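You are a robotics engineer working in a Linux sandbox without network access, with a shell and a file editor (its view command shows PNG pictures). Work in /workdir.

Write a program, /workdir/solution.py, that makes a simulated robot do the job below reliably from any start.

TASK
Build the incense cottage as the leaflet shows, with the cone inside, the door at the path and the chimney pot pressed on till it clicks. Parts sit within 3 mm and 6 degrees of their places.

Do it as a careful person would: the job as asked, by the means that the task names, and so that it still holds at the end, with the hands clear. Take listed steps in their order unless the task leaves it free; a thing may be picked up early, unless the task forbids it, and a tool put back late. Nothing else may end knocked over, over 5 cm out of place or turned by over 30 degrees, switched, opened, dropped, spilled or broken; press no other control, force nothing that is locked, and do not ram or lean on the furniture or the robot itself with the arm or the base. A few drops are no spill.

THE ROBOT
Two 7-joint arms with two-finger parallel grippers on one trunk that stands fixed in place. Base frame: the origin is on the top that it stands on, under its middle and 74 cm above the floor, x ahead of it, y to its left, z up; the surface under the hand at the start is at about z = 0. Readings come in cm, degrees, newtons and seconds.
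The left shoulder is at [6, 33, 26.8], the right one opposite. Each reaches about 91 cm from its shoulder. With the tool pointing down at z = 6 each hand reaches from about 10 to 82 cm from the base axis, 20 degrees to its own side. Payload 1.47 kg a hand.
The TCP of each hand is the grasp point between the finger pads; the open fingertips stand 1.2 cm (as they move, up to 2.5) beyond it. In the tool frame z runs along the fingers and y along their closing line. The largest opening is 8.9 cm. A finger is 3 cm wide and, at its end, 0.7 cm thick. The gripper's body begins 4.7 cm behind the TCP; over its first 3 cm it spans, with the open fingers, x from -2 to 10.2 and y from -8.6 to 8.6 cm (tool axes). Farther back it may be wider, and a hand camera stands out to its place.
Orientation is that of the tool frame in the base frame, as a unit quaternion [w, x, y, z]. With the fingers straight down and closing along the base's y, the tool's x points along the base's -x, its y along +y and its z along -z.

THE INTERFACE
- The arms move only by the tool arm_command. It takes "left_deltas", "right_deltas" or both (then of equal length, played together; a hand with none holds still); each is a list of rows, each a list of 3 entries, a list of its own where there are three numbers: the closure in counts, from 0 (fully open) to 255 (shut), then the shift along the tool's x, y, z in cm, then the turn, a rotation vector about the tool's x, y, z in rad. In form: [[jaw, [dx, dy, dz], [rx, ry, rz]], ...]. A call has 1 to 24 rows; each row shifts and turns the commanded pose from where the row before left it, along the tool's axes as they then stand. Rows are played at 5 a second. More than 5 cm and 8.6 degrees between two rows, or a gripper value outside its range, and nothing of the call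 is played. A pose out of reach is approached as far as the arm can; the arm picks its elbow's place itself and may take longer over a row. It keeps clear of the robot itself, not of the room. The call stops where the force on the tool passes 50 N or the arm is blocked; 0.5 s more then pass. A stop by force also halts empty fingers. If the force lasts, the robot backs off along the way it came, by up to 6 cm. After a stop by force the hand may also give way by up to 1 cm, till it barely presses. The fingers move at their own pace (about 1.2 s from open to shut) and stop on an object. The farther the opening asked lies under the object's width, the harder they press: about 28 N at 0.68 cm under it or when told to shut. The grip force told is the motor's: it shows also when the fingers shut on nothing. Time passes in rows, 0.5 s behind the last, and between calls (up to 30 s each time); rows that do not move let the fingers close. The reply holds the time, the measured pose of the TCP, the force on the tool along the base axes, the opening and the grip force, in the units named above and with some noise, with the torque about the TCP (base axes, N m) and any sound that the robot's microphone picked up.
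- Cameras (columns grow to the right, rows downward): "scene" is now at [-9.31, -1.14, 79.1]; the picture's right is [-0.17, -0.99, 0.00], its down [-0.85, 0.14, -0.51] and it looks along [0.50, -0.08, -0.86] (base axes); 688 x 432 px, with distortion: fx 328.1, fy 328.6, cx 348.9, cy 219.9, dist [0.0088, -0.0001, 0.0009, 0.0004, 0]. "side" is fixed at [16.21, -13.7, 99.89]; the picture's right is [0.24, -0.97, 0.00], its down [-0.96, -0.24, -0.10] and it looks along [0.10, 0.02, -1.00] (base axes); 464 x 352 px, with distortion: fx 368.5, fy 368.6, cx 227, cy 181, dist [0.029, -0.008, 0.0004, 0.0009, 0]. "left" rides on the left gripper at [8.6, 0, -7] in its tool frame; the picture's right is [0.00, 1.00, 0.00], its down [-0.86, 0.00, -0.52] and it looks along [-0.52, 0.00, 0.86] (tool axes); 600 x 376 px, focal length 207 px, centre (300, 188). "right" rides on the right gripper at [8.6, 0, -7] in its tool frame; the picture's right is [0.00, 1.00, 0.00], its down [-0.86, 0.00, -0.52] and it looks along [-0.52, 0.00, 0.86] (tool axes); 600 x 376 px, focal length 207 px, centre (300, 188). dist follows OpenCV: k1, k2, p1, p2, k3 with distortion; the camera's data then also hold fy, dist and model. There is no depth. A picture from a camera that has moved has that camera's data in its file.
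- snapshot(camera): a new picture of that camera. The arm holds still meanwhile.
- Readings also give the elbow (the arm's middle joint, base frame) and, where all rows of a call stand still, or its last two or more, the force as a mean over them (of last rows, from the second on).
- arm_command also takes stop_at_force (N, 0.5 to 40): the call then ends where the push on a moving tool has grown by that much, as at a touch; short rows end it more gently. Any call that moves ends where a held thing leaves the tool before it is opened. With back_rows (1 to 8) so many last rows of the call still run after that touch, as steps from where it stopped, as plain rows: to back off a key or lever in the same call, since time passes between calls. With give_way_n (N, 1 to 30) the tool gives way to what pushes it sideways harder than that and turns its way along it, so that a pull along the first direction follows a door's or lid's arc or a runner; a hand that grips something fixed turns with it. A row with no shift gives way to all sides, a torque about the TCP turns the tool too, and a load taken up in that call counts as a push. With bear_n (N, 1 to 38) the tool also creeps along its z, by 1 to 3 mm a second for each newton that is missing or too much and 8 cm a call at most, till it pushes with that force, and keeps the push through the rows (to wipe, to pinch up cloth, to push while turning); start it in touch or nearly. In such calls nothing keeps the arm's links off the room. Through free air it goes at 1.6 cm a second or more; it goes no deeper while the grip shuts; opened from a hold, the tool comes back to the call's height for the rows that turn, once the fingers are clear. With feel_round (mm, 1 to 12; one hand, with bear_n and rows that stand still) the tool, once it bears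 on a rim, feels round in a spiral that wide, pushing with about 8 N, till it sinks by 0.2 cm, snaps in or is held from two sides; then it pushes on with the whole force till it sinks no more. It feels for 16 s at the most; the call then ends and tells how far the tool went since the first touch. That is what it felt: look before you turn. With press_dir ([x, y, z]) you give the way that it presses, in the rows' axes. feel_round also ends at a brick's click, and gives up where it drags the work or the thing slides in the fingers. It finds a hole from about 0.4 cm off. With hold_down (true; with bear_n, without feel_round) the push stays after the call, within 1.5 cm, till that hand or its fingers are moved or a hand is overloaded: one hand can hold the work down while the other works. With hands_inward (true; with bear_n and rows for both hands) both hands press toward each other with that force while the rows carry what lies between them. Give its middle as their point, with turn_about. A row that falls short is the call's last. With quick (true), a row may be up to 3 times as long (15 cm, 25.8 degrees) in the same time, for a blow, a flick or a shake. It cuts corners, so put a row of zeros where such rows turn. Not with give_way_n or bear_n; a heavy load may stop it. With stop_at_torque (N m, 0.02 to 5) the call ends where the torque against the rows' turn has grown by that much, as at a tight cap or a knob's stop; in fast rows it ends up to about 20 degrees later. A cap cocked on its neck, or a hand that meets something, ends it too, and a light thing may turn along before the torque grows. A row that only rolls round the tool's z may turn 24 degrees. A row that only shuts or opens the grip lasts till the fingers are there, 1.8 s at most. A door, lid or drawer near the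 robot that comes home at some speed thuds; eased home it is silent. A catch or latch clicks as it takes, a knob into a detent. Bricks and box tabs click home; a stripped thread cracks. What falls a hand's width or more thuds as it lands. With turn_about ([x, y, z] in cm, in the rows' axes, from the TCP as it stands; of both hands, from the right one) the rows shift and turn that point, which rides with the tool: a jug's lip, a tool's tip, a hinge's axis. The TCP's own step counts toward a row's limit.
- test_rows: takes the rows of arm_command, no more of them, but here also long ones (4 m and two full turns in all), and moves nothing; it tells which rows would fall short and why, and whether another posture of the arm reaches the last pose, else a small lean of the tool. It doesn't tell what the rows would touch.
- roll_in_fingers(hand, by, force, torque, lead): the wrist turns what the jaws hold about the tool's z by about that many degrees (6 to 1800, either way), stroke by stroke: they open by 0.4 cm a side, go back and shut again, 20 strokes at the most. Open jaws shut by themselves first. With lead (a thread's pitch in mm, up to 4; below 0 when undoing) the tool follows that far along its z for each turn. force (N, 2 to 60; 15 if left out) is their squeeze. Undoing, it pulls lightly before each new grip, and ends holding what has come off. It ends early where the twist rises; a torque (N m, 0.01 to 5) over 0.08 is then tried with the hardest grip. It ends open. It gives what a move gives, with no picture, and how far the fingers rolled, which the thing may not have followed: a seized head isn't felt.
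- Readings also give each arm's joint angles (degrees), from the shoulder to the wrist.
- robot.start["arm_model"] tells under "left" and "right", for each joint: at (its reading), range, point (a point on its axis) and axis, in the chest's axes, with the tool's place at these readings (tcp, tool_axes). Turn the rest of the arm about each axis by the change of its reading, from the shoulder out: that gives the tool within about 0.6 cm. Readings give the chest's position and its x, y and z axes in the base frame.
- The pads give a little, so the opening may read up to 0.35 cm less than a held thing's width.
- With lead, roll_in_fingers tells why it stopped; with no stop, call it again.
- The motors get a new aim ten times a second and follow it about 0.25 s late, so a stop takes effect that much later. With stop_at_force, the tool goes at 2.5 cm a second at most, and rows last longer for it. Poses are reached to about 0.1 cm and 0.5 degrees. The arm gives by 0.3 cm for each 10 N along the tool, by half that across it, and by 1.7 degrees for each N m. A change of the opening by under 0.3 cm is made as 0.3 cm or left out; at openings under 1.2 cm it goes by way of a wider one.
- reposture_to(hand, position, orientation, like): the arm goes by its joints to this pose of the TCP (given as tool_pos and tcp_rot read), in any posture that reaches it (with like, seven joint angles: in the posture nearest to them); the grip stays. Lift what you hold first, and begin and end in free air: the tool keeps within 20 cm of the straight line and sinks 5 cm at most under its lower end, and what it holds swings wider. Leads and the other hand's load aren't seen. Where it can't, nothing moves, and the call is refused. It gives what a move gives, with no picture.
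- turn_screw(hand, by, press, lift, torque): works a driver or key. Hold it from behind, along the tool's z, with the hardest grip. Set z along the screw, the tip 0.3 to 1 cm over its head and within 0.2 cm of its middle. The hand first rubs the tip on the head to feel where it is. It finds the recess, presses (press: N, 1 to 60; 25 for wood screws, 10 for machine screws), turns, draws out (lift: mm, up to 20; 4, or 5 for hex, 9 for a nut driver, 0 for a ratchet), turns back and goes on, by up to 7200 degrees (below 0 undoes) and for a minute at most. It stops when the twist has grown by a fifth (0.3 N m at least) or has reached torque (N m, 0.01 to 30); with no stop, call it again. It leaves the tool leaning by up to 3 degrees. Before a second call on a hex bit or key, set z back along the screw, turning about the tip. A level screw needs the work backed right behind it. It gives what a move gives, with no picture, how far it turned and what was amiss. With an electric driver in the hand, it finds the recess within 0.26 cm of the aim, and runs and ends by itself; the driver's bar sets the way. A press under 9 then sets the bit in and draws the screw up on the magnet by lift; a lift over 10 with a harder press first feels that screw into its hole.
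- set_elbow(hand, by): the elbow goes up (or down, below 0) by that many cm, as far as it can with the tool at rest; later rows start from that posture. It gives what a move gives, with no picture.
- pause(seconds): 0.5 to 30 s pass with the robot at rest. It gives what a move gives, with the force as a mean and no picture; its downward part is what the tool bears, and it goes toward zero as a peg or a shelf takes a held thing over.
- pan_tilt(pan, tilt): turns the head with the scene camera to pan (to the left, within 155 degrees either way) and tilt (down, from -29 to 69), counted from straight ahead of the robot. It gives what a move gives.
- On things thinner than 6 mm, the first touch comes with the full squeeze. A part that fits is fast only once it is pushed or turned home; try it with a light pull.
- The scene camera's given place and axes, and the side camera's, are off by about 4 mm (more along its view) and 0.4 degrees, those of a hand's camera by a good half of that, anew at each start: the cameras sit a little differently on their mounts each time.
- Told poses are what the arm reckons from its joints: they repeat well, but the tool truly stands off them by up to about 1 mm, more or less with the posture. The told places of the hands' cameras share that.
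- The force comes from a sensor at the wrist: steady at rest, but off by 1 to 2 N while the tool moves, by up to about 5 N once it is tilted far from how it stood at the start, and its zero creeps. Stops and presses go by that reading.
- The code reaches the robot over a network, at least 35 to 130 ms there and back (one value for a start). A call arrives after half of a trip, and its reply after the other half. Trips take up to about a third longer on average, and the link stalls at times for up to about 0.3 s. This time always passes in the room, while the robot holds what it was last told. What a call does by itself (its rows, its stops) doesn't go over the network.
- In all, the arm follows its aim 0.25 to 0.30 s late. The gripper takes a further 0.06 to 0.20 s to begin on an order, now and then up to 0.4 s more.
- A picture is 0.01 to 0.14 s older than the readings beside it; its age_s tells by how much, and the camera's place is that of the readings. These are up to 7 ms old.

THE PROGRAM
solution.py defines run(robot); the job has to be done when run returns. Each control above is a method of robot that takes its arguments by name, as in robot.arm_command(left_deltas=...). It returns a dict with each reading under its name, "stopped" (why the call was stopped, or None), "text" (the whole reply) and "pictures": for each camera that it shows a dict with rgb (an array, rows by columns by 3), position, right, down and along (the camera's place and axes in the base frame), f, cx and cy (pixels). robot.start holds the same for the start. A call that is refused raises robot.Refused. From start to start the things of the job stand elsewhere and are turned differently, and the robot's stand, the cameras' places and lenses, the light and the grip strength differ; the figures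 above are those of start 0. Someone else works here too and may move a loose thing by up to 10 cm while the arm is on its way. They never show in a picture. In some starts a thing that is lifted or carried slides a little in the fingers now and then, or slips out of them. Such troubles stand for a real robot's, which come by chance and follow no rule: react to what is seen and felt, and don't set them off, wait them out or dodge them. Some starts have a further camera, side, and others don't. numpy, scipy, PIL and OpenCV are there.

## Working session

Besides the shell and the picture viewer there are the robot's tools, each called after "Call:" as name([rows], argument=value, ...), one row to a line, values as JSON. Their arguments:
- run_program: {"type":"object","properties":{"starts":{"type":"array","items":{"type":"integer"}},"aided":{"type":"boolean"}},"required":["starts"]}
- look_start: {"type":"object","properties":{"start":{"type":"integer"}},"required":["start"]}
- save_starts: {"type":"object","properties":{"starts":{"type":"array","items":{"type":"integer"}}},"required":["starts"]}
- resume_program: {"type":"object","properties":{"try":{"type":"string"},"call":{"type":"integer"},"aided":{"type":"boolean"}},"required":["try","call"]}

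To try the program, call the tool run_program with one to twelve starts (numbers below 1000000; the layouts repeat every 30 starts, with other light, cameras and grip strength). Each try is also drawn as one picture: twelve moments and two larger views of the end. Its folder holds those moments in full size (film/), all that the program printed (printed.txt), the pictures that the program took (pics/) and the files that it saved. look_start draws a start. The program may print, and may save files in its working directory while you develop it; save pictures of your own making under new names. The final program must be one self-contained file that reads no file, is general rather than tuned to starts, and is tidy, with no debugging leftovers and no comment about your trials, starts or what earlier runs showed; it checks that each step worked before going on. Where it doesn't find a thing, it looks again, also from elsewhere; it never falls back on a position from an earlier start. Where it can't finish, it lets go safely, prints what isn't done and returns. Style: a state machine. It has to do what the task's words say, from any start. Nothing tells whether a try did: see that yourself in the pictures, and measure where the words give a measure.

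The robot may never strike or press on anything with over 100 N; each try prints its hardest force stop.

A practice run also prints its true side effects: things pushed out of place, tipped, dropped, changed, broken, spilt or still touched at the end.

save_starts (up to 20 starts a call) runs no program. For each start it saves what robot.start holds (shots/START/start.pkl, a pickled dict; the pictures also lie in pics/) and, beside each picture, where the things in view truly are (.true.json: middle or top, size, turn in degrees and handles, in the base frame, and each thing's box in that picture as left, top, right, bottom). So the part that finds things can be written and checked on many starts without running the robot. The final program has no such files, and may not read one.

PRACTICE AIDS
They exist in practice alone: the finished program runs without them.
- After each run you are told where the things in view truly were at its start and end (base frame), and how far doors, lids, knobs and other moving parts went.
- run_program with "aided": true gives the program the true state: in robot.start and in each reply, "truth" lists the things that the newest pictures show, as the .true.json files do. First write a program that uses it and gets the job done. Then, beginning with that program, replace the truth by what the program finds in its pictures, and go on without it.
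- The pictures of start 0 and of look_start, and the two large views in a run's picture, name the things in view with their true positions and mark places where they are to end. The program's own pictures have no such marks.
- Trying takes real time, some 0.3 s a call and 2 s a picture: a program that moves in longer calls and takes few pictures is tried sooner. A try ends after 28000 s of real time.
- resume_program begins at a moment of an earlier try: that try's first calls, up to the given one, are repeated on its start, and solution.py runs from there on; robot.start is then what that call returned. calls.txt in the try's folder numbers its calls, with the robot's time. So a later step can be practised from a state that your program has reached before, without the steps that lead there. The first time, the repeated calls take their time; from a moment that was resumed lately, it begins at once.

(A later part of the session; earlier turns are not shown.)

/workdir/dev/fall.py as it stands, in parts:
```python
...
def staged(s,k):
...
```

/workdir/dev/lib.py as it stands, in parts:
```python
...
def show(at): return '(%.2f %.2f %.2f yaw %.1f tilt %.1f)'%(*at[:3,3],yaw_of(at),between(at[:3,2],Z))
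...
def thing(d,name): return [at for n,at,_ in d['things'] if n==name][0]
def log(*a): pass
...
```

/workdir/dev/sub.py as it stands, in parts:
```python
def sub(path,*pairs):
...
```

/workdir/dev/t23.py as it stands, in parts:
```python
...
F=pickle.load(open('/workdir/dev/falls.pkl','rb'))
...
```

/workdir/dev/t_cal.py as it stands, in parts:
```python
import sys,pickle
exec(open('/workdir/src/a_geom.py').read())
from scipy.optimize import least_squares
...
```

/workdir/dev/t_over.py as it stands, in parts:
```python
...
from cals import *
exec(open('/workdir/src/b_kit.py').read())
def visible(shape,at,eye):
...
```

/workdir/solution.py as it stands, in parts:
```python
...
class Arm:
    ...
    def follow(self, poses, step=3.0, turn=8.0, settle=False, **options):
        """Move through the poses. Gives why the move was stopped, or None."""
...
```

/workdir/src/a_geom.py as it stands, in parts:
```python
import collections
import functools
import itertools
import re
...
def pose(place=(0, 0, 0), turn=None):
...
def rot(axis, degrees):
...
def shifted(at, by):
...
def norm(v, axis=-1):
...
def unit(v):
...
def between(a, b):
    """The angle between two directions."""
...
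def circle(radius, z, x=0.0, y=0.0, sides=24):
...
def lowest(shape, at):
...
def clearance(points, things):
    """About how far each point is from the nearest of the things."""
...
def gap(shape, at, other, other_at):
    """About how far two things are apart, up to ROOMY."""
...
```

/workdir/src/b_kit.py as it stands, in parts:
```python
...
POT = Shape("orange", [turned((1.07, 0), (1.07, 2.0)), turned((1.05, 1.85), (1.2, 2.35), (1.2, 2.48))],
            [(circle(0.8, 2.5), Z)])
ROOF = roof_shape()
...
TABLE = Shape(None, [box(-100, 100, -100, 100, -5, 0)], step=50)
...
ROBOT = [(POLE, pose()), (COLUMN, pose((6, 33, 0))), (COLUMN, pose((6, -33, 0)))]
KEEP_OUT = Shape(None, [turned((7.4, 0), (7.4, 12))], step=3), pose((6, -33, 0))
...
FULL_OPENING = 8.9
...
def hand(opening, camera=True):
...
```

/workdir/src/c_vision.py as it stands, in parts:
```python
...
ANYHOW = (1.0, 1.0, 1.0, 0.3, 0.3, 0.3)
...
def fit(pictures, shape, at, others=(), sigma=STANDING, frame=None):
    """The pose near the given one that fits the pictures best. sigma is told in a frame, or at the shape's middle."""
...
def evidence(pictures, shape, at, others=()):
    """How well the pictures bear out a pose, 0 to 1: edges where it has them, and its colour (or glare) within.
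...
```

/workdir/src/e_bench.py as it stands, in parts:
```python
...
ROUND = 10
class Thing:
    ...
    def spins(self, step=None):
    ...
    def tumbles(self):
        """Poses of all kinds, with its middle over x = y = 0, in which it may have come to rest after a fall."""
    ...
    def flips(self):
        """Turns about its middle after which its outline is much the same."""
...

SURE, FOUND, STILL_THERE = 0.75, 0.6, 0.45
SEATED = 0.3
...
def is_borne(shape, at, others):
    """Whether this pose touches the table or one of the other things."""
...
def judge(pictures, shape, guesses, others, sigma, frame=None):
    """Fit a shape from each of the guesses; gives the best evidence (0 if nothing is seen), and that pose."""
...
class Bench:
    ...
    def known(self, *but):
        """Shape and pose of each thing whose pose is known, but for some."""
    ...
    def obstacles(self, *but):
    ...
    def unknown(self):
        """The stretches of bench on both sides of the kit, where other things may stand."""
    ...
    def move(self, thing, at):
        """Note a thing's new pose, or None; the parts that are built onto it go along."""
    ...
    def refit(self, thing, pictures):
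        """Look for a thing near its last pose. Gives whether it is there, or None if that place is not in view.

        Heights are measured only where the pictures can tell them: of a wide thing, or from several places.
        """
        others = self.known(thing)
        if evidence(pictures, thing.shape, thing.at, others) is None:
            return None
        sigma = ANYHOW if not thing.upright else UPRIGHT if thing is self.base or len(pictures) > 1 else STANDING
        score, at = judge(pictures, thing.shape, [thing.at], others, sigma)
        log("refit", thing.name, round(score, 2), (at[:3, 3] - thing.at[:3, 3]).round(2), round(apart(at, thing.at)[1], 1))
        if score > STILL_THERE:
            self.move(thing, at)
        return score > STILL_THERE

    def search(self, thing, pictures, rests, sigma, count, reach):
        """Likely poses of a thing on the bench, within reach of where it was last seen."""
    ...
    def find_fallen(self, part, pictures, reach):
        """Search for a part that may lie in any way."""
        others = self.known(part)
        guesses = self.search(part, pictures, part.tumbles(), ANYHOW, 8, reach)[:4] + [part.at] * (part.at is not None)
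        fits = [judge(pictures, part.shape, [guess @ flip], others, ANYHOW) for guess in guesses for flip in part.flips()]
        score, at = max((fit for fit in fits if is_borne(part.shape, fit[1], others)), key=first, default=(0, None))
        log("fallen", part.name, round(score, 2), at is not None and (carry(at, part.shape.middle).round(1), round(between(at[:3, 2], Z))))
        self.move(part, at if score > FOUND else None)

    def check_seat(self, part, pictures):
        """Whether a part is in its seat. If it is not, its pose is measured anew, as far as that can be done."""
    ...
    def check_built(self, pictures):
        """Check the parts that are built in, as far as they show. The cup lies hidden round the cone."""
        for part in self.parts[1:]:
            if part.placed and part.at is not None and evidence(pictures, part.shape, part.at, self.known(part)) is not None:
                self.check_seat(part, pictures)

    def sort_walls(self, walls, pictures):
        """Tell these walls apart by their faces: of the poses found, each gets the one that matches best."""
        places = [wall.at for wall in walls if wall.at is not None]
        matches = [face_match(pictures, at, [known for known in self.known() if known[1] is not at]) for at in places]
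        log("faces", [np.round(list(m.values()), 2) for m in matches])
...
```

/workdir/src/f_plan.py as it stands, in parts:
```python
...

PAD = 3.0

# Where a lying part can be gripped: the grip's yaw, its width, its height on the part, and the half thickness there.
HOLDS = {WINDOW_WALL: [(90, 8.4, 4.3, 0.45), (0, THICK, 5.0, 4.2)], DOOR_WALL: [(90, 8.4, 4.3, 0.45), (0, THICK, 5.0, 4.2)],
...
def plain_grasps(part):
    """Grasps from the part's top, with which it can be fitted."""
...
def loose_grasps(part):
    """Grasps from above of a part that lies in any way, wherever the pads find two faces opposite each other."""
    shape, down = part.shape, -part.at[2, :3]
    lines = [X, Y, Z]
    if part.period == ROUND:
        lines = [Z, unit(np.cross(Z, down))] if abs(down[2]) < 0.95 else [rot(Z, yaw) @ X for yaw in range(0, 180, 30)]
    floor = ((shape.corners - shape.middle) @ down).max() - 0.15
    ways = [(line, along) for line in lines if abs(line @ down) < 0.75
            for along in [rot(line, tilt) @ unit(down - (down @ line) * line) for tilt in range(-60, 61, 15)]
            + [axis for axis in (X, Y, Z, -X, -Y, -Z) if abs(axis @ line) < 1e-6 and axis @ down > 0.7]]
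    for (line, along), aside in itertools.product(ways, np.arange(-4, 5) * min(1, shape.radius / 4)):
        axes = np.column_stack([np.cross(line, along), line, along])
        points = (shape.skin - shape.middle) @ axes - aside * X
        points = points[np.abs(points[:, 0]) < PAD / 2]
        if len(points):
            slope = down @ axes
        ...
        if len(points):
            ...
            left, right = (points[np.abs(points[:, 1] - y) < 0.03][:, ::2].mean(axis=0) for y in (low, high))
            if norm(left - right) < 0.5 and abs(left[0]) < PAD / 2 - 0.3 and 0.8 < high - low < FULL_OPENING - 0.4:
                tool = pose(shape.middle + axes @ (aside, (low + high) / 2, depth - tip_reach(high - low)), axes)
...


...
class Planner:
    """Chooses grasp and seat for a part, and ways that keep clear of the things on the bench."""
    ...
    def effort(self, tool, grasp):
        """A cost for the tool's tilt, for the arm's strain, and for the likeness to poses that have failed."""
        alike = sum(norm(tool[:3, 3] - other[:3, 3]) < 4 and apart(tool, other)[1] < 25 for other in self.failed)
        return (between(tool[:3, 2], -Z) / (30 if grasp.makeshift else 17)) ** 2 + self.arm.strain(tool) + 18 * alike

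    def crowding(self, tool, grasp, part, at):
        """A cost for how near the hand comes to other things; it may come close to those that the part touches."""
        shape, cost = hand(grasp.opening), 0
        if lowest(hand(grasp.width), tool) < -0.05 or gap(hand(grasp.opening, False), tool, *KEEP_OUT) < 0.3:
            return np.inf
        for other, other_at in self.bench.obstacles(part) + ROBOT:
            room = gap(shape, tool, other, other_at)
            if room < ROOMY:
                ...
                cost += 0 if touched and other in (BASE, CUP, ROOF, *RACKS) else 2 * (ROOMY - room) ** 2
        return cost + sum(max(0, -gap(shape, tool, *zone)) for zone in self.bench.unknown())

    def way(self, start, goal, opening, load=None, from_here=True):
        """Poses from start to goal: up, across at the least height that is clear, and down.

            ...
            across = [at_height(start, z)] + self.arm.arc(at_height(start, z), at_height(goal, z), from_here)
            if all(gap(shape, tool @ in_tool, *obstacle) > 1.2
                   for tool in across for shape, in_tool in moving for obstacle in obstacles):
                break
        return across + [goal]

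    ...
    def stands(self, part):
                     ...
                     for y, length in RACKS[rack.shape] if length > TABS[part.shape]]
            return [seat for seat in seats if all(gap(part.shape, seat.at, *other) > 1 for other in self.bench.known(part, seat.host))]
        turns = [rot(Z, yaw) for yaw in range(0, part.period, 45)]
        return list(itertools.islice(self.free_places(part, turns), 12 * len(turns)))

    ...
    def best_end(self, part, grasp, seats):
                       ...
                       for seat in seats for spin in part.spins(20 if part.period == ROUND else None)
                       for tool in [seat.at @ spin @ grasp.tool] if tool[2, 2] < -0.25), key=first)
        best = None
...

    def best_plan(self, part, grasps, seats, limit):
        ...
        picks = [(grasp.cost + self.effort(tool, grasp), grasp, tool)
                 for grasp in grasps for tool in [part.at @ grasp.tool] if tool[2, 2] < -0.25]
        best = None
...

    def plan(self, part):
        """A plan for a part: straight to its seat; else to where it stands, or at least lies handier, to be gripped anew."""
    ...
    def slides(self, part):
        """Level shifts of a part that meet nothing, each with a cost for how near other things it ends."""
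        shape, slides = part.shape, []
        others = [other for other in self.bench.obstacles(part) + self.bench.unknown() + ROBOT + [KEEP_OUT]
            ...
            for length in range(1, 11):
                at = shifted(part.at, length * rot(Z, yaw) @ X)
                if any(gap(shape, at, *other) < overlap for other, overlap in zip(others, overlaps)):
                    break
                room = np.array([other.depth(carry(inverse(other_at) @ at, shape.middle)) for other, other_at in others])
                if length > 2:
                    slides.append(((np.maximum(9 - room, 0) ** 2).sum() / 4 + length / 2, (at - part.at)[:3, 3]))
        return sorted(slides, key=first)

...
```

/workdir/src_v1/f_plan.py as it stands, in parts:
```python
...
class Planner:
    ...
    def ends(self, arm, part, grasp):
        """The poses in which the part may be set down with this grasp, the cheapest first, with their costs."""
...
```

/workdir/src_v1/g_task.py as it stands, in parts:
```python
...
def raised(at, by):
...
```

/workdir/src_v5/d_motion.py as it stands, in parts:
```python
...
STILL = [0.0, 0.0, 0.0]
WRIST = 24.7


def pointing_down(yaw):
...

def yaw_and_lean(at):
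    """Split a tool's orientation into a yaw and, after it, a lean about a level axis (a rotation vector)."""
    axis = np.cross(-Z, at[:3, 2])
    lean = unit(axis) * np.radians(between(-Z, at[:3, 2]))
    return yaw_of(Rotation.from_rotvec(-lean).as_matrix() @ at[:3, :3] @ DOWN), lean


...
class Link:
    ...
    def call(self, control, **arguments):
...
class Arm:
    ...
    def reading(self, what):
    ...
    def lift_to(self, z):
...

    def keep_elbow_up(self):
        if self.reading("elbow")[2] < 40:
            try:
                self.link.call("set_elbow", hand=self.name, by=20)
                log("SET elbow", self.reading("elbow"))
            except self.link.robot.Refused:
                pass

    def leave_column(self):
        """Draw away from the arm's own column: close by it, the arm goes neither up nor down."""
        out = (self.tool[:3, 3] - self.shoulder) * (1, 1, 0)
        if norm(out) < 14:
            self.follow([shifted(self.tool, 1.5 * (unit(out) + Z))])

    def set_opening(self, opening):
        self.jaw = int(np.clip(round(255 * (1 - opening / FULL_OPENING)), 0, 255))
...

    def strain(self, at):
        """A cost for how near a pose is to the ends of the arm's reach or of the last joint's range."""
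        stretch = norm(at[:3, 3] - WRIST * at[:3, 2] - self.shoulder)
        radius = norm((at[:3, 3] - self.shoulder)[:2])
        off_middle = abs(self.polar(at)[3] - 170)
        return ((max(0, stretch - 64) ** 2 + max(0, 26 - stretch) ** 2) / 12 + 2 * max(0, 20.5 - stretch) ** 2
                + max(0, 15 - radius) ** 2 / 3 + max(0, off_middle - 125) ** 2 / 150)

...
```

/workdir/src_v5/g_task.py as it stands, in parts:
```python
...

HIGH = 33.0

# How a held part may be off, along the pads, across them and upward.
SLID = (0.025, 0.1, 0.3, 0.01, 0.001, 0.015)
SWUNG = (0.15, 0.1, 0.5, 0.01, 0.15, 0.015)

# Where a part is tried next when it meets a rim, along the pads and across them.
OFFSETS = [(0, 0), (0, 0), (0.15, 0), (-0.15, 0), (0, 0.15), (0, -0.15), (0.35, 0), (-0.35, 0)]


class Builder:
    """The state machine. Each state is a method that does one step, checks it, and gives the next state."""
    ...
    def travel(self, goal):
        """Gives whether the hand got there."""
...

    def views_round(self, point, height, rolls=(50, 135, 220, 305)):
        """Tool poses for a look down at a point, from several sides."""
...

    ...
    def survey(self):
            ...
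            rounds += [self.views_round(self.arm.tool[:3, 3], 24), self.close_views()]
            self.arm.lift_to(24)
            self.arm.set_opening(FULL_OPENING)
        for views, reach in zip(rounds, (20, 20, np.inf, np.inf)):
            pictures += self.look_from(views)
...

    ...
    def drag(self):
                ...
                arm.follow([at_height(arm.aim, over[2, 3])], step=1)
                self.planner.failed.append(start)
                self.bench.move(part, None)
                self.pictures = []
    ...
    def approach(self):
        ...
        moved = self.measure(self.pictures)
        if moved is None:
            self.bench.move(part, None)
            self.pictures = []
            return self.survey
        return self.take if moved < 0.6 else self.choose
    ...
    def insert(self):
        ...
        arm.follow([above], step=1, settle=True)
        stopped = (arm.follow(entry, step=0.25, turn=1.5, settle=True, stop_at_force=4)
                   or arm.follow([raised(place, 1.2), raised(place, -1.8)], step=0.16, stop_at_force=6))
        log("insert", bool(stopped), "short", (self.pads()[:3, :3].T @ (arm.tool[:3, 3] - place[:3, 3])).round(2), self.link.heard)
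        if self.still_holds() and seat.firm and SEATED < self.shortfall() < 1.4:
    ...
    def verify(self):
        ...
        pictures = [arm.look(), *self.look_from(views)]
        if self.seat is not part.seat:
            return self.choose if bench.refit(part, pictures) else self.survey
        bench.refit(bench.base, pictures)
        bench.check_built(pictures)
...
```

```bash
cd /workdir && cat > /tmp/e.py <<'E'
exec(open('/workdir/dev/sub.py').read())
sub('b_kit.py',
("""            [(circle(0.8, 2.5), Z)])""","""            [(circle(0.8, 2.5), Z), (circle(0.8, -0.01), -Z)])"""))
sub('e_bench.py',
("SURE, FOUND, STILL_THERE = 0.75, 0.6, 0.45","SURE, FOUND, LIKELY, STILL_THERE = 0.75, 0.6, 0.5, 0.45"),
("""        if evidence(pictures, thing.shape, thing.at, others) is None:
            return None
""","""        unmoved = evidence(pictures, thing.shape, thing.at, others)
        if unmoved is None:
            return None
"""),
("""        return score > STILL_THERE

    def search""","""        return score > STILL_THERE or unmoved > FOUND

    def search"""),
('''        """Search for a part that may lie in any way."""
        others = self.known(part)
        guesses = self.search(part, pictures, part.tumbles(), ANYHOW, 8, reach)[:4] + [part.at] * (part.at is not None)
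        fits = [judge(pictures, part.shape, [guess @ flip], others, ANYHOW) for guess in guesses for flip in part.flips()]
        score, at = max((fit for fit in fits if is_borne(part.shape, fit[1], others)), key=first, default=(0, None))
''','''        """Search for a part that may lie in any way. The farther from where it was seen, the plainer it has to show."""
        shape, others = part.shape, self.known(part)
        guesses = self.search(part, pictures, part.tumbles(), ANYHOW, 8, reach)[:4]
        guesses += [at for at in (part.at, part.last) if at is not None][:1]
        fits = [judge(pictures, shape, [guess @ flip], others, ANYHOW) for guess in guesses for flip in part.flips()]
        score, at = max(((score - 0.006 * max(0, norm(at[:2, 3] - part.seen[:2]) - 12), at)
                         for score, at in fits if is_borne(shape, at, others)), key=first, default=(0, None))
'''),
("self.move(part, at if score > FOUND else None)","self.move(part, at if score > LIKELY else None)"),
('''        """Check the parts that are built in, as far as they show. The cup lies hidden round the cone."""
        for part in self.parts[1:]:
            if part.placed and part.at is not None and evidence(pictures, part.shape, part.at, self.known(part)) is not None:
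                self.check_seat(part, pictures)
''','''        """Check the parts that are built in, as far as they show.

        The cup lies hidden round the cone, and a roof that sits well vouches for all that is under it.
        """
        for part in reversed(self.parts[1:]):
            if part.placed and part.at is not None and evidence(pictures, part.shape, part.at, self.known(part)) is not None:
                if self.check_seat(part, pictures) and part.shape is ROOF:
                    break
'''))
sub('d_motion.py',
("WRIST = 24.7\n","""WRIST, KNUCKLE_OFFSET, KNUCKLE_RADIUS = 24.7, 7.6, 5.5
"""),
('''def yaw_and_lean(at):''','''HIGH = 33.0
HOME, HOME_POSTURE = pose((36, -12, HIGH), pointing_down(200)), [-9, -28, 36, 123, 16, 80, -1]


def tilt_of(at):
    return between(at[:3, 2], -Z)


def yaw_and_lean(at):'''),
("lean = unit(axis) * np.radians(between(-Z, at[:3, 2]))","lean = unit(axis) * np.radians(tilt_of(at))"),
('''    def keep_elbow_up(self):
        if self.reading("elbow")[2] < 40:
            try:
                self.link.call("set_elbow", hand=self.name, by=20)
                log("SET elbow", self.reading("elbow"))
            except self.link.robot.Refused:
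                pass
''','''    def keep_elbow_up(self):
        if self.reading("elbow")[2] < 40:
            with contextlib.suppress(self.link.robot.Refused):
                self.link.call("set_elbow", hand=self.name, by=20)
                log("SET elbow", self.reading("elbow"))

    def untwist(self):
        """Go by the joints to the home posture, if the hand is high up and the arm has drifted from that posture."""
        if self.tool[2, 3] > 23 and np.abs(np.subtract(self.reading("joint angles"), HOME_POSTURE)).max() > 40:
            log("UNTWIST", self.reading("joint angles"))
            with contextlib.suppress(self.link.robot.Refused):
                self.link.call("reposture_to", hand=self.name, position=HOME[:3, 3].tolist(), like=HOME_POSTURE,
                               orientation=np.roll(Rotation.from_matrix(HOME[:3, :3]).as_quat(), 1).tolist())
                self.aim, self.settled = self.tool, False
'''),
('''    def strain(self, at):
        """A cost for how near a pose is to the ends of the arm's reach or of the last joint's range."""
        stretch = norm(at[:3, 3] - WRIST * at[:3, 2] - self.shoulder)
''','''    def knuckle(self, at):
        """The middle of the wrist's joint, which stands out from the tool's axis toward the shoulder."""
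        wrist = at[:3, 3] - WRIST * at[:3, 2]
        inward = (self.shoulder - wrist) * (1, 1, 0)
        return wrist + KNUCKLE_OFFSET * unit(inward - (inward @ at[:3, 2]) * at[:3, 2])

    def strain(self, at):
        """A cost for how near a pose is to the ends of the arm's reach or of the last joint's range."""
        stretch = norm(at[:3, 3] - WRIST * at[:3, 2] - self.shoulder)
        folded = np.interp(tilt_of(at), (30, 45), (20.5, 28))
'''),
("2 * max(0, 20.5 - stretch) ** 2","2 * max(0, folded - stretch) ** 2"))
sub('a_geom.py',("import collections\n","import collections\nimport contextlib\n"))
sub('f_plan.py',
("PAD = 3.0\n","PAD = 3.0\nSTEEPEST = 62\n"),
("abs(left[0]) < PAD / 2 - 0.3","abs(left[0]) < PAD / 2 - 0.55"),
("(between(tool[:3, 2], -Z) / (30","(tilt_of(tool) / (30"),
("""        shape, cost = hand(grasp.opening), 0
        if lowest(hand(grasp.width), tool) < -0.05 or gap(hand(grasp.opening, False), tool, *KEEP_OUT) < 0.3:
            return np.inf
        for other, other_at in self.bench.obstacles(part) + ROBOT:
""","""        shape, others, unknown, cost = hand(grasp.opening), self.bench.obstacles(part), self.bench.unknown(), 0
        if (lowest(hand(grasp.width), tool) < -0.05 or gap(hand(grasp.opening, False), tool, *KEEP_OUT) < 0.3
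                or clearance(self.arm.knuckle(tool), others + unknown + [(TABLE, pose())]) < KNUCKLE_RADIUS + 1):
            return np.inf
        for other, other_at in others + ROBOT:
"""),
("for zone in self.bench.unknown())","for zone in unknown)"),
("""            if all(gap(shape, tool @ in_tool, *obstacle) > 1.2
                   for tool in across for shape, in_tool in moving for obstacle in obstacles):
""","""            if clearance([self.arm.knuckle(tool) for tool in across], obstacles).min() > KNUCKLE_RADIUS + 1 and all(
                    gap(shape, tool @ in_tool, *obstacle) > 1.2
                    for tool in across for shape, in_tool in moving for obstacle in obstacles):
"""),
("for tool in [seat.at @ spin @ grasp.tool] if tool[2, 2] < -0.25)","for tool in [seat.at @ spin @ grasp.tool] if tilt_of(tool) < STEEPEST)"),
("for tool in [part.at @ grasp.tool] if tool[2, 2] < -0.25]","for tool in [part.at @ grasp.tool] if tilt_of(tool) < STEEPEST]"),
('''        """Level shifts of a part that meet nothing, each with a cost for how near other things it ends."""
''','''        """Level shifts of a part that meet nothing and don't roll it, each with a cost for how near other things it ends."""
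'''),
("""                at = shifted(part.at, length * rot(Z, yaw) @ X)
                if any(gap(shape, at, *other) < overlap for other, overlap in zip(others, overlaps)):
""","""                shift = length * rot(Z, yaw) @ X
                at, rolls = shifted(part.at, shift), part.period == ROUND and abs(np.cross(part.at[:3, 2], shift)[2]) > 1.2
                if rolls or any(gap(shape, at, *other) < overlap for other, overlap in zip(others, overlaps)):
"""),
("+ length / 2, (at - part.at)[:3, 3]))","+ length / 2, shift))"))
sub('g_task.py',
("HIGH = 33.0\n\n",""),
('''    def views_round(self''','''    def go_home(self):
        """Bring the arm back to its usual posture: slanting grasps may leave it twisted."""
        self.arm.lift_to(24)
        self.travel(HOME)
        self.arm.untwist()

    def views_round(self'''),
("""            self.arm.lift_to(24)
            self.arm.set_opening(FULL_OPENING)
        for views""","""            self.go_home()
            self.arm.set_opening(FULL_OPENING)
        for views"""),
("                self.planner.failed.append(start)\n","                self.planner.failed += [start, end]\n"),
("""        if moved is None:
            self.bench.move(part, None)
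""","""        if moved is None:
            self.planner.failed.append(pick)
            self.bench.move(part, None)
"""),
("""        if self.seat is not part.seat:
            return self.choose if""","""        if self.seat is not part.seat:
            self.go_home()
            return self.choose if"""))
E
python3 /tmp/e.py && cat dev/t18.py dev/t23.py && (python3 dev/t18.py "range(30)" 10 > /tmp/o1 & timeout 560 python3 dev/t23.py "range(500)" > /tmp/o2; wait; tail -32 /tmp/o1 | cut -c1-200; tail -25 /tmp/o2 | cut -c1-250)
```

```text
# offline planning on true layouts
exec(open('/workdir/dev/lib.py').read())
class L: pass
def setup(s):
    st=pickle.load(open(f'/workdir/shots/{s}/start.pkl','rb')); l=L(); l.readings=st
    arm=Arm(l,'right'); b=Bench(); th={}
    for f in glob.glob(f'/workdir/shots/{s}/pics/*.true.json'):
        for t in json.load(open(f))['things']: th[(t['name'],tuple(t['centre']))]=t
    for n,sh,at in true_things(dict(truth=[dict(t,tilt=0) for t in th.values()])):
        for t in b.things:
            if t.shape is sh and t.at is None: t.at=at; break
    ww=b.parts[2]; sf=b.parts[8]
    if ww.at is not None: b.racks[0].at=shifted(ww.at,-2*Z)
    if sf.at is not None: b.racks[1].at=sf.at@pose([0,5.2,-2])
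    b.leaflet_foot=[t['centre'][0]-6.5 for t in th.values() if t['name']=='cottage leaflet'][:1]; b.leaflet_foot=b.leaflet_foot[0] if b.leaflet_foot else None
    return arm,b
if __name__=='__main__':
  for s in eval(sys.argv[1]):
    arm,b=setup(s); P=Planner(b,arm); out=[]
    for part in b.parts[:int(sys.argv[2])]:
        if part.at is None or b.base.at is None or part.seat.host.at is None: continue
        p=(part.period==ROUND and b.square_up(part)) or P.plan(part)
        if p is None: out.append(part.name+' NONE')
        elif p.cost>8 or p.seat is not part.seat:
            t=part.at@p.grasp.tool; out.append('%s %.0f/%.0f°%s'%(part.name,p.cost,between(t[:3,2],-Z),'' if p.seat is part.seat else ' via '+p.seat.host.name))
        part.placed=True; b.move(part,part.seat.at)
    print(s,'; '.join(out))
# t23.py [seeds] [v] : coverage of recovery planning for the simulated falls
exec(open('/workdir/dev/fall.py').read().split("if __name__=='__main__':\n    F=")[0])
exec("def chain"+open('/workdir/dev/t21.py').read().split("def chain")[1].split("if __name__")[0])
F=pickle.load(open('/workdir/dev/falls.pkl','rb'))
def one(seed):
    s,k,at=F[seed]; arm,b,part=staged(s,k); part.at=at; t0=time.time()
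    m=carry(at,part.shape.middle).round(1); tl=round(between(at[:3,2],Z))
    near=[t.name for t in b.things if t is not part and gap(part.shape,at,t.shape,t.at)<0.15]
    out=chain(arm,b,part)
    return seed,s,part.name,m,tl,near,out,'%.0fs'%(time.time()-t0)
if __name__=='__main__':
    C=collections.defaultdict(collections.Counter)
    with multiprocessing.Pool(2) as pool:
        for r in pool.imap(one,[s for s in F if len(sys.argv)<2 or s in eval(sys.argv[1])]):
            C[r[2]][r[6][-1],len(r[6])]+=1
            if r[6][-1]!='seat' or len(sys.argv)>2: print(*r)
    for k in C: print(k,dict(C[k]))
0 two-window wall 9/0°
1 two-window wall 9/0°
2 two-window wall 9/0°
3 two-window wall 9/0°
4 two-window wall 9/0°
5 two-window wall 9/15°
6 two-window wall 9/0°
7 burner cup 9/30°; two-window wall 9/0°
8 two-window wall 9/0°
9 incense cone 11/30°; two-window wall 9/0°; short fir 9/30°
10 burner cup 11/30°; two-window wall 9/0°
11 two-window wall 9/0°; short fir 9/30°
12 two-window wall 9/0°; short fir 10/30°
13 two-window wall 9/0°
14 two-window wall 9/0°
15 two-window wall 9/0°
16 burner cup 16/22° via table; two-window wall 9/0°
17 two-window wall 9/15°
18 two-window wall 9/0°
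19 burner cup 15/30°; two-window wall 9/0°
20 burner cup 17/30°; two-window wall 9/0°
21 two-window wall 9/0°
22 two-window wall 9/0°
23 two-window wall 9/0°; short fir 9/30°
24 two-window wall 9/15°
25 two-window wall 9/0°
26 two-window wall 9/0°
27 incense cone 8/30°; two-window wall 9/0°; short fir 11/30°
28 two-window wall 9/0°
29 two-window wall 9/15°
107 3 roof [44.8 -7.6  2.6] 122 [] ['table-bed(13 15°>15°)', 'table-bed(1 0°>0°)', 'table-bed(1 0°>0°)', 'table-bed(1 0°>0°)', 'table-bed(1 0°>0°)', 'LOOP'] 20s
131 13 roof [47.8 -7.1  2.6] 122 ['base'] ['table-bed(2 0°>0°)', 'table-bed(1 0°>0°)', 'table-bed(1 0°>0°)', 'table-bed(1 0°>0°)', 'table-bed(1 0°>0°)', 'LOOP'] 25s
206 16 short fir [ 29.8 -36.7   2.5] 90 ['rack'] ['rack(11 49°>41°)', 'rack(0 0°>0°)', 'rack(0 0°>0°)', 'rack(0 0°>0°)', 'rack(0 0°>0°)', 'LOOP'] 1s
229 16 short fir [ 25.2 -30.9   1.2] 98 ['rack'] ['70 [-3. -1.]', 'PUSH'] 9s
249 21 tall fir [ 35.6 -28.5   2.9] 90 ['base', 'short fir'] ['230 [ 7. -2.]', 'PUSH'] 7s
278 15 roof [51.  -9.6  2.6] 122 [] ['table-bed(11 0°>0°)', 'table-bed(1 0°>0°)', 'table-bed(1 0°>0°)', 'table-bed(1 0°>0°)', 'table-bed(1 0°>0°)', 'LOOP'] 29s
316 0 tall fir [55.2 11.2  1.4] 100 ['rack'] ['149 [  0. -10.]', 'PUSH'] 4s
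370 10 short fir [ 28.7 -37.4   0.4] 90 [] ['76 [-4. -2.]', 'PUSH'] 6s
380 16 two-window wall [17.6 -7.8  1.7] 90 ['base', 'rack'] ['306 [-4. -4.]', 'PUSH'] 7s
395 13 burner cup [31.9  1.   2.8] 49 ['base', 'rack'] ['NONE'] 4s
399 28 roof [53.  -9.2  2.6] 122 [] ['table-bed(10 0°>0°)', 'table-bed(1 0°>0°)', 'table-bed(1 0°>0°)', 'table-bed(1 0°>0°)', 'table-bed(1 0°>0°)', 'LOOP'] 30s
411 6 incense cone [29.3 -6.3  3. ] 100 ['base'] ['202 [-8.  0.]', 'PUSH'] 6s
438 27 short fir [ 26.5 -24.2   1.2] 99 ['rack'] ['355 [-5.  9.]', 'PUSH'] 8s
449 25 short fir [ 19.7 -32.6   1.6] 111 ['rack'] ['153 [0. 4.]', 'PUSH'] 7s
454 11 incense cone [33.3  1.9  0.6] 100 [] ['31 [2. 2.]', 'PUSH'] 3s
roof {('seat', 1): 33, ('LOOP', 6): 6}
two-window wall {('seat', 2): 17, ('seat', 1): 4, ('seat', 3): 7, ('PUSH', 2): 1}
tall fir {('PUSH', 2): 3, ('seat', 3): 19, ('seat', 2): 16, ('seat', 1): 3}
door wall {('seat', 3): 15, ('seat', 2): 5, ('seat', 1): 4}
outer end wall {('seat', 3): 7, ('seat', 2): 17, ('seat', 1): 4}
short fir {('seat', 3): 8, ('seat', 2): 6, ('seat', 1): 13, ('LOOP', 6): 1, ('PUSH', 2): 4, ('seat', 4): 1}
incense cone {('seat', 2): 1, ('seat', 3): 10, ('seat', 1): 3, ('PUSH', 2): 2}
inner end wall {('seat', 3): 12, ('seat', 2): 15}
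burner cup {('seat', 1): 14, ('seat', 2): 3, ('seat', 3): 1, ('NONE', 1): 1}
chimney pot {('seat', 2): 10, ('seat', 3): 12, ('seat', 1): 3}
```

```bash
cd /workdir && sed -i 's/^STEEPEST = 62/STEEPEST = 65/' src/f_plan.py && sed -n '/^def chain/,/^if __name__/p' dev/t21.py; sed -n '/^def staged/,/^def /p' dev/fall.py | head -12; grep roof /tmp/o2 | cut -d' ' -f1 | tr '\n' ','; python3 dev/t23.py "[107,131,206,278,399]" v | cut -c1-200
```

```text
def chain(arm,b,part):
    P=Planner(b,arm); out=[]
    for _ in range(5):
        p=(part.period==ROUND and b.square_up(part)) or P.plan(part)
        if p is None:
            ps=P.drags(part); return out+(['%d %s'%(len(ps),(ps[0][1]-ps[0][0])[:2,3].round()),'PUSH'] if ps else ['NONE'])
        if p.seat is part.seat: return out+['seat']
        t0=part.at@p.grasp.tool; part.at=p.seat.at@p.spin
        out.append('%s%s(%.0f %.0f°>%.0f°)'%(p.seat.host.name,'' if part.upright else '-bed',p.cost,between(t0[:3,2],-Z),between((part.at@p.grasp.tool)[:3,2],-Z)))
    return out+['LOOP']
if __name__=='__main__':
def staged(s,k):
    arm,b=setup(s)
    if any(t.at is None for t in b.things) or not b.leaflet_foot: return None
    for p in b.parts[:k]: p.placed=True; b.move(p,p.seat.at)
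    return arm,b,b.parts[k]
def sample(seed):
7,105,107,131,278,399,roof,107 3 roof [44.8 -7.6  2.6] 122 [] ['table-bed(13 15°>15°)', 'table(11 60°>62°)', 'seat'] 6s
131 13 roof [47.8 -7.1  2.6] 122 ['base'] ['table-bed(2 0°>0°)', 'table(10 60°>62°)', 'seat'] 6s
206 16 short fir [ 29.8 -36.7   2.5] 90 ['rack'] ['rack(11 49°>41°)', 'rack(0 0°>0°)', 'rack(0 0°>0°)', 'rack(0 0°>0°)', 'rack(0 0°>0°)', 'LOOP'] 2s
278 15 roof [51.  -9.6  2.6] 122 [] ['table-bed(11 0°>0°)', 'table(11 60°>62°)', 'seat'] 6s
399 28 roof [53.  -9.2  2.6] 122 [] ['table-bed(10 0°>0°)', 'table(11 60°>62°)', 'seat'] 7s
roof {('seat', 3): 4}
short fir {('LOOP', 6): 1}
```

```bash
cd /workdir && cat > /tmp/d.py <<'E'
exec(open('/workdir/dev/t23.py').read().split("if __name__=='__main__':\n    import")[0])
s,k,at=F[206]; arm,b,part=staged(s,k); part.at=at; P=Planner(b,arm)
p=P.plan(part); part.at=p.seat.at@p.spin; print(show(part.at),show(part.seat.at),[(t.name,t.at[:2,3].round()) for t in b.things])
for g in plain_grasps(part):
    t=part.at@g.tool
    print(round(tilt_of(t)),'%.1f %.1f'%(P.effort(t,g),P.crowding(t,g,part,part.at)),['%.1f %.1f'%(P.effort(u,g),P.crowding(u,g,part,part.seat.at)) for sp in part.spins() for u in [part.seat.at@sp@g.tool]])
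E
python3 /tmp/d.py
```

```text
(20.50 0.80 2.03 yaw 81.0 tilt 0.0) (25.41 -25.76 2.40 yaw -93.0 tilt 0.0) [('base', array([ 28., -18.])), ('rack', array([20.,  1.])), ('rack', array([ 31., -37.])), ('burner cup', array([ 30., -15.])), ('incense cone', array([ 30., -15.])), ('two-window wall', array([ 33., -15.])), ('outer end wall', array([ 30., -10.])), ('inner end wall', array([ 30., -20.])), ('door wall', array([ 26., -15.])), ('roof', array([ 30., -15.])), ('chimney pot', array([ 30., -15.])), ('short fir', array([20.,  1.])), ('tall fir', array([26., -0.]))]
0 6.3 inf ['1.8 9.6', '1.8 0.0']
0 0.0 inf ['1.8 0.0', '1.8 9.6']
15 8.0 inf ['5.4 3.4', '1.0 3.5']
15 0.8 inf ['1.0 3.5', '5.4 3.4']
15 6.0 inf ['1.0 inf', '5.4 0.0']
15 0.8 inf ['5.4 0.0', '1.0 inf']
30 11.0 inf ['7.9 0.0', '3.2 inf']
30 3.2 inf ['3.2 inf', '7.9 0.0']
30 6.9 inf ['3.1 inf', '7.9 0.0']
30 3.1 inf ['7.9 0.0', '3.1 inf']
45 15.4 4.9 ['91.2 0.0', '7.6 inf']
45 151.5 3.2 ['7.6 inf', '91.2 0.0']
45 153.5 4.5 ['7.0 inf', '91.1 0.1']
45 7.0 8.1 ['91.1 0.1', '7.0 inf']
```

```bash
cd /workdir && cat > /tmp/e.py <<'E'
exec(open('/workdir/dev/sub.py').read())
sub('f_plan.py',
("""            return [seat for seat in seats if all(gap(part.shape, seat.at, *other) > 1 for other in self.bench.known(part, seat.host))]
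""","""            grasp = next(plain_grasps(part))
            return [seat for seat in seats if self.crowding(seat.at @ grasp.tool, grasp, part, seat.at) < np.inf
                    and all(gap(part.shape, seat.at, *other) > 1 for other in self.bench.known(part, seat.host))]
"""))
sub('a_geom.py',("import collections\n",'''"""Build the incense cottage with the right arm, guided by its hand camera and its force sensor.

Each part is found by fitting a model of it to the pictures, gripped, measured again in the fingers,
lowered into its seat by feel, and then checked from two sides. A part that has been moved or has
slipped out is searched for, stood up if need be, and fitted anew. The state machine is Builder.
"""

import collections
'''))
sub('g_task.py',
("""        stopped = (arm.follow(entry, step=0.25, turn=1.5, settle=True, stop_at_force=4)
                   or arm.follow([raised(place, 1.2), raised(place, -1.8)], step=0.16, stop_at_force=6))
        log("insert", bool(stopped), "short",""","""        if not arm.follow(entry, step=0.25, turn=1.5, settle=True, stop_at_force=4):
            arm.follow([raised(place, 1.2), raised(place, -1.8)], step=0.16, stop_at_force=6)
        log("insert short","""))
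E
python3 /tmp/e.py; cat > build.sh <<'E'
#!/bin/sh
cd /workdir
if [ "$1" = final ]; then cat src/*.py | grep -v '^ *log(' > solution.py; else cat src/*.py dev/footer.py $1 > solution.py; fi
python3 -c "import ast;ast.parse(open('solution.py').read())"
E
python3 dev/t23.py "[206]" v | cut -c1-200; ./build.sh final; grep -n "log(" solution.py; awk 'length>120' solution.py | wc -l; python3 -c "import solution"; rm -rf __pycache__
```

```text
206 16 short fir [ 29.8 -36.7   2.5] 90 ['rack'] ['rack(13 41°>49°)', 'seat'] 1s
short fir {('seat', 2): 1}
17
```

Call:
run_program(starts=[62,63,64,65], aided=false)

```text
start 62: the program ran to its end; ended at 1169 s after 448 calls; force stops 0; side effects: none; picture: runs/041_start62/film.png
truly, at the start (base frame, cm): cottage base middle [35.9, -18.5, 1.2], turned -87.0 degrees; door wall middle [24.7, 2.4, 4.9], turned -74.0 degrees; two-window wall middle [29.7, 3.8, 4.9], turned -74.0 degrees; end wall middle [35.2, -38.2, 4.9], turned -90.0 degrees; end wall middle [40.4, -38.2, 4.9], turned -90.0 degrees; tall fir middle [34.7, 5.2, 6.0], turned -74.0 degrees; short fir middle [30.0, -38.2, 4.5], turned -90.0 degrees; burner cup middle [22.4, -37.6, 1.1], turned 13.0 degrees; incense cone middle [21.3, -19.7, 1.7], turned -161.0 degrees; cottage roof middle [50.5, -13.0, 3.6], turned -90.0 degrees; chimney pot middle [48.7, -26.3, 1.3], turned -113.0 degrees; cottage leaflet middle [64.9, -17.0, 13.3], turned -90.0 degrees; wall rack middle [29.7, 3.8, 1.0], turned -74.0 degrees; mould divider middle [40.4, -58.5, 4.7], turned -90.0 degrees; mould divider middle [35.8, -58.5, 4.7], turned -90.0 degrees; tumbler top middle [42.0, 19.0, 1.0], turned -90.0 degrees
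truly, at the end (base frame, cm): cottage base middle [35.9, -18.5, 1.2], turned -87.0 degrees; door wall middle [21.0, -39.9, 3.7], turned 89.0 degrees; two-window wall middle [29.7, 3.8, 4.9], turned -74.0 degrees; end wall middle [40.7, -15.2, 5.3], turned -87.0 degrees; end wall middle [45.3, -35.1, 1.8], turned -44.0 degrees; tall fir middle [34.7, 5.2, 6.0], turned -74.0 degrees; short fir middle [25.2, -38.2, 1.8], turned -89.0 degrees; burner cup middle [37.2, -15.2, 2.6], turned 13.0 degrees; incense cone middle [37.2, -15.2, 4.7], turned -141.0 degrees; cottage roof middle [50.5, -13.0, 3.6], turned -90.0 degrees; chimney pot middle [48.7, -26.3, 1.3], turned -113.0 degrees; panel rack middle [34.9, -38.0, 1.0], turned -89.0 degrees; mould divider middle [26.6, -58.5, 4.7], turned -90.0 degrees; mould divider middle [31.2, -58.5, 4.7], turned -90.0 degrees; vanity slab middle [36.0, 44.0, 1.0], turned -90.0 degrees; mould divider middle [35.8, -58.5, 4.7], turned -90.0 degrees
Not done: the outer end wall does not go in. Not in place: outer end wall, inner end wall, door wall, roof, chimney pot, short fir, tall fir.

start 63: the program ran to its end; ended at 2854 s after 854 calls; force stops 5, the hardest at 95 N; side effects: none; picture: runs/041_start63/film.png
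truly, at the start (base frame, cm): cottage base middle [30.3, -12.0, 1.2], turned -92.0 degrees; door wall middle [18.3, 11.3, 4.9], turned -96.0 degrees; two-window wall middle [23.4, 10.8, 4.9], turned -96.0 degrees; end wall middle [33.0, -32.7, 4.9], turned -80.0 degrees; end wall middle [38.2, -31.9, 4.9], turned -80.0 degrees; tall fir middle [28.6, 10.2, 6.0], turned -96.0 degrees; short fir middle [27.9, -33.6, 4.5], turned -80.0 degrees; burner cup middle [16.7, -7.0, 1.1], turned 45.0 degrees; incense cone middle [10.6, -9.3, 1.7], turned 85.0 degrees; cottage roof middle [44.6, -7.2, 3.6], turned -92.0 degrees; chimney pot middle [43.7, -19.5, 1.3], turned 19.0 degrees; cottage leaflet middle [59.9, -12.0, 13.3], turned -90.0 degrees; mould divider middle [35.4, -53.5, 4.7], turned -90.0 degrees; mould divider middle [30.8, -53.5, 4.7], turned -90.0 degrees; mould divider middle [26.2, -53.5, 4.7], turned -90.0 degrees; mould divider middle [21.6, -53.5, 4.7], turned -90.0 degrees
truly, at the end (base frame, cm): cottage base middle [30.2, -11.9, 1.2], turned -92.0 degrees; door wall middle [18.3, 11.3, 4.9], turned -96.0 degrees; two-window wall middle [23.4, 10.8, 4.9], turned -96.0 degrees; end wall middle [33.0, -32.7, 4.9], turned -80.0 degrees; end wall middle [35.3, -9.1, 5.3], turned 88.0 degrees; tall fir middle [28.6, 10.2, 6.0], turned -96.0 degrees; short fir middle [27.9, -33.6, 4.5], turned -80.0 degrees; burner cup middle [31.7, -8.8, 2.6], turned 46.0 degrees; incense cone middle [31.7, -8.8, 4.7], turned -115.0 degrees; cottage roof middle [44.6, -7.2, 3.6], turned -92.0 degrees; chimney pot middle [43.7, -19.5, 1.3], turned 19.0 degrees; wall rack middle [23.4, 10.8, 1.0], turned -96.0 degrees; vanity slab middle [31.0, 49.0, 1.0], turned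 -90.0 degrees; jar lid middle [28.5, 24.0, 1.7], turned -90.0 degrees; tumbler top middle [37.0, 24.0, 1.0], turned -90.0 degrees; soap grid middle [21.5, 30.5, 1.1], turned -90.0 degrees
Not done: the outer end wall was not found. Not in place: outer end wall, inner end wall, door wall, roof, chimney pot, short fir, tall fir.

start 64: the program ran to its end; ended at 1737 s after 587 calls; force stops 0; side effects: none; picture: runs/041_start64/film.png
truly, at the start (base frame, cm): cottage base middle [32.7, -11.6, 1.2], turned -92.0 degrees; door wall middle [36.7, 8.1, 4.9], turned -100.0 degrees; two-window wall middle [41.9, 7.2, 4.9], turned -100.0 degrees; end wall middle [33.9, -31.9, 4.9], turned -86.0 degrees; end wall middle [39.1, -31.5, 4.9], turned -86.0 degrees; tall fir middle [47.0, 6.3, 6.0], turned -100.0 degrees; short fir middle [28.7, -32.3, 4.5], turned -86.0 degrees; burner cup middle [19.6, -23.0, 1.1], turned -82.0 degrees; incense cone middle [15.5, -4.6, 1.7], turned -162.0 degrees; cottage roof middle [47.7, -16.1, 3.6], turned -89.0 degrees; chimney pot middle [48.1, -31.1, 1.3], turned 37.0 degrees; mould divider middle [40.4, -53.5, 4.7], turned -90.0 degrees; mould divider middle [35.8, -53.5, 4.7], turned -90.0 degrees; mould divider middle [31.2, -53.5, 4.7], turned -90.0 degrees; mould divider middle [26.6, -53.5, 4.7], turned -90.0 degrees; divider rack middle [33.5, -53.5, 1.0], turned -90.0 degrees
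truly, at the end (base frame, cm): cottage base middle [32.6, -11.6, 1.2], turned -92.0 degrees; door wall middle [36.7, 8.1, 4.9], turned -100.0 degrees; two-window wall middle [41.9, 7.2, 4.9], turned -100.0 degrees; end wall middle [33.9, -31.9, 4.9], turned -86.0 degrees; end wall middle [37.7, -8.7, 5.3], turned 88.0 degrees; tall fir middle [47.0, 6.3, 6.0], turned -100.0 degrees; short fir middle [28.8, -32.2, 4.5], turned -86.0 degrees; burner cup middle [34.1, -8.4, 2.6], turned 38.0 degrees; incense cone middle [34.2, -8.4, 4.7], turned -162.0 degrees; cottage roof middle [47.7, -16.1, 3.6], turned -89.0 degrees; chimney pot middle [48.1, -31.1, 1.3], turned 37.0 degrees; wall rack middle [41.9, 7.2, 1.0], turned -100.0 degrees; vanity slab middle [36.0, 49.0, 1.0], turned -90.0 degrees; jar lid middle [33.5, 24.0, 1.7], turned -90.0 degrees; soap grid middle [26.5, 30.5, 1.1], turned -90.0 degrees; tumbler top middle [42.0, 24.0, 1.0], turned -90.0 degrees
Not done: the outer end wall was not found. Not in place: outer end wall, inner end wall, door wall, roof, chimney pot, short fir, tall fir.

start 65: the program ran to its end; ended at 2185 s after 741 calls; force stops 0; side effects: none; picture: runs/041_start65/film.png
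truly, at the start (base frame, cm): cottage base middle [32.1, -12.5, 1.2], turned -88.0 degrees; door wall middle [27.4, 8.7, 4.9], turned -67.0 degrees; two-window wall middle [32.2, 10.7, 4.9], turned -67.0 degrees; end wall middle [33.2, -32.6, 4.9], turned -95.0 degrees; end wall middle [38.3, -33.0, 4.9], turned -95.0 degrees; tall fir middle [37.0, 12.7, 6.0], turned -67.0 degrees; short fir middle [28.0, -32.1, 4.5], turned -95.0 degrees; burner cup middle [48.9, 12.1, 1.1], turned -178.0 degrees; incense cone middle [46.4, -25.6, 1.7], turned 50.0 degrees; cottage roof middle [48.8, -6.4, 3.6], turned -105.0 degrees; chimney pot middle [51.3, -21.9, 1.3], turned 104.0 degrees; cottage leaflet middle [64.9, -12.0, 13.3], turned -90.0 degrees; wall rack middle [32.2, 10.7, 1.0], turned -67.0 degrees; panel rack middle [33.2, -32.6, 1.0], turned -95.0 degrees; mould divider middle [35.8, -53.5, 4.7], turned -90.0 degrees; mould divider middle [40.4, -53.5, 4.7], turned -90.0 degrees
truly, at the end (base frame, cm): cottage base middle [32.1, -12.5, 1.2], turned -88.0 degrees; door wall middle [27.4, 8.7, 4.9], turned -67.0 degrees; two-window wall middle [32.2, 10.7, 4.9], turned -67.0 degrees; end wall middle [33.2, -4.4, 5.3], turned -178.0 degrees; end wall middle [37.0, -9.3, 5.3], turned -87.0 degrees; tall fir middle [37.0, 12.7, 6.0], turned -67.0 degrees; short fir middle [28.1, -32.2, 4.5], turned -95.0 degrees; burner cup middle [33.4, -9.2, 2.6], turned -178.0 degrees; incense cone middle [33.5, -9.2, 4.7], turned 50.0 degrees; cottage roof middle [48.8, -6.4, 3.6], turned -105.0 degrees; chimney pot middle [51.3, -21.9, 1.3], turned 104.0 degrees; wall rack middle [32.2, 10.7, 1.0], turned -67.0 degrees; cottage leaflet middle [64.9, -12.0, 13.3],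 turned -90.0 degrees; vanity slab middle [36.0, 49.0, 1.0], turned -90.0 degrees; panel rack middle [33.3, -32.6, 1.0], turned -95.0 degrees; jar lid middle [33.5, 24.0, 1.7], turned -90.0 degrees
Not done: the inner end wall was not found. Not in place: inner end wall, door wall, roof, chimney pot, short fir, tall fir.
```

```bash
cd /workdir && python3 dev/t9.py "['036_start44','036_start55']" v | cut -c1-250 | grep -v "fir\|cone\|cup\|pot \|roof"
```

```text
Traceback (most recent call last):
  File "/workdir/dev/t9.py", line 6, in <module>
    R=load(run); cam=calibrated(R)
  File "<string>", line 32, in load
IndexError: list index out of range
```

```bash
cd /workdir && ls runs/0[23]*/rec.pkl | tr '\n' ' '; python3 dev/t9.py "['039_start58','039_start59']" v | cut -c1-250 | grep -v "fir\|cone\|cup\|pot \|roof"
```

```text
runs/021_start9/rec.pkl runs/022_start16/rec.pkl runs/023_start6/rec.pkl runs/024_start6/rec.pkl runs/025_start6/rec.pkl runs/026_start3/rec.pkl runs/029_start44/rec.pkl runs/029_start48/rec.pkl runs/034_start50/rec.pkl runs/035_start48/rec.pkl runs/035_start52/rec.pkl runs/036_start53/rec.pkl runs/038_start53/rec.pkl runs/039_start58/rec.pkl runs/039_start59/rec.pkl runs/039_start60/rec.pkl runs/039_start61/rec.pkl 
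Still running in the background as job /tmp/bash_jobs.1000/ddc84d244093 (pid 3237).
```

```bash
top -b -n1 | head -12; cat /tmp/bash_jobs.1000/ddc84d244093/stdout | tail -30 | cut -c1-200
```

```text
top - 03:59:19 up  6:44,  0 users,  load average: 1.01, 1.01, 1.00
Tasks: 85 total, 2 running, 83 sleep, 0 d-sleep, 0 stopped, 0 zombie
%Cpu(s): 46.2 us,  7.7 sy,  0.0 ni, 46.2 id,  0.0 wa,  0.0 hi,  0.0 si,  0.0 st 
MiB Mem :   3984.7 total,   3014.6 free,    881.7 used,    315.9 buff/cache     
MiB Swap:      0.0 total,      0.0 free,      0.0 used.   3103.0 avail Mem 

  PID USER      PR  NI    VIRT    RES    SHR S  %CPU  %MEM     TIME+ COMMAND
 3241 agent     20   0 1063436 608080  49532 R  99.2  14.9   9:43.05 python3.13
  454 root      20   0       0      0      0 I   5.0   0.0   2:36.96 kdamond.0
 1489 root      20   0   21992  15344   5552 S   5.0   0.4   5:41.99 python3.13
    1 root      10 -10   65596  13244   9976 S   0.0   0.3   1:00.72 process_a+
    2 root      20   0       0      0      0 S   0.0   0.0   0:00.01 kthreadd
runs/021_start9/rec.pkl runs/022_start16/rec.pkl runs/023_start6/rec.pkl runs/024_start6/rec.pkl runs/025_start6/rec.pkl runs/026_start3/rec.pkl runs/029_start44/rec.pkl runs/029_start48/rec.pkl runs/
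```

```bash
kill -- -$(cat /tmp/bash_jobs.1000/ddc84d244093/pid); cd /workdir; timeout 60 python3 -u dev/t9.py "['039_start58']" v 2>&1 | cut -c1-200 | head -50
```

```text
      refit base 0.97 [ 0. -0. -0.] 0.0
      candidate roof 0.39 [49.9 -8.8  3.3]
      candidate roof 0.26 [49.3 -9.5  3.5]
      candidate roof 0.35 [50.2 -9.   3.3]
      candidate roof 0.36 [50.3 -7.5  3.9]
      candidate two-window wall 0.71 [ 41.5 -64.2   6.9]
      candidate two-window wall 0.45 [ 42.  -30.8   7.3]
      candidate two-window wall 0.41 [ 2.3 26.1  6.8]
      candidate two-window wall 0.43 [ 42.3 -29.6   7. ]
      candidate two-window wall 0.34 [48.7 24.4  6.9]
      candidate two-window wall 0.52 [ 37.8 -62.    7. ]
      candidate two-window wall 0.5 [ 36.8 -30.5   6.7]
      candidate door wall 0.45 [ 42.  -30.8   7.3]
      candidate door wall 0.41 [ 2.3 26.1  6.8]
      candidate door wall 0.43 [ 42.3 -29.6   7. ]
      candidate door wall 0.34 [48.7 24.4  6.9]
      candidate door wall 0.52 [ 37.8 -62.    7. ]
      candidate door wall 0.5 [ 36.8 -30.5   6.7]
      candidate door wall 0.32 [ 28.1 -58.2   7. ]
      candidate inner end wall 0.41 [ 42.  -30.4   7.3]
      candidate inner end wall 0.47 [ 42.  -31.8   6.8]
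      candidate inner end wall 0.45 [ 42.  -30.4   7. ]
      candidate inner end wall 0.4 [ 2.4 25.7  6.9]
      candidate inner end wall 0.33 [48.5 24.5  6.8]
      candidate inner end wall 0.45 [ 36.6 -65.    6.9]
      candidate inner end wall 0.49 [ 36.8 -30.7   6.6]
      candidate tall fir 0.38 [40.5 10.   7.7]
      candidate short fir 0.55 [40.5  9.5  5.9]
      candidate short fir 0.55 [40.5  9.3  6.1]
      candidate short fir 0.55 [40.5  9.2  6.2]
      candidate short fir 0.56 [40.5  9.3  6.1]
      candidate short fir 0.27 [40.7  8.5  6.3]
      candidate incense cone 0.61 [ 20.2 -25.6   1.7]
      candidate burner cup 0.71 [25.2 -2.4  0.6]
      candidate chimney pot 0.73 [ 49.1 -35.4   0.8]
      faces [array([ 0., -0.,  0.])]
      refit two-window wall 0.61 [-0.    0.42  0.04] 0.0
```

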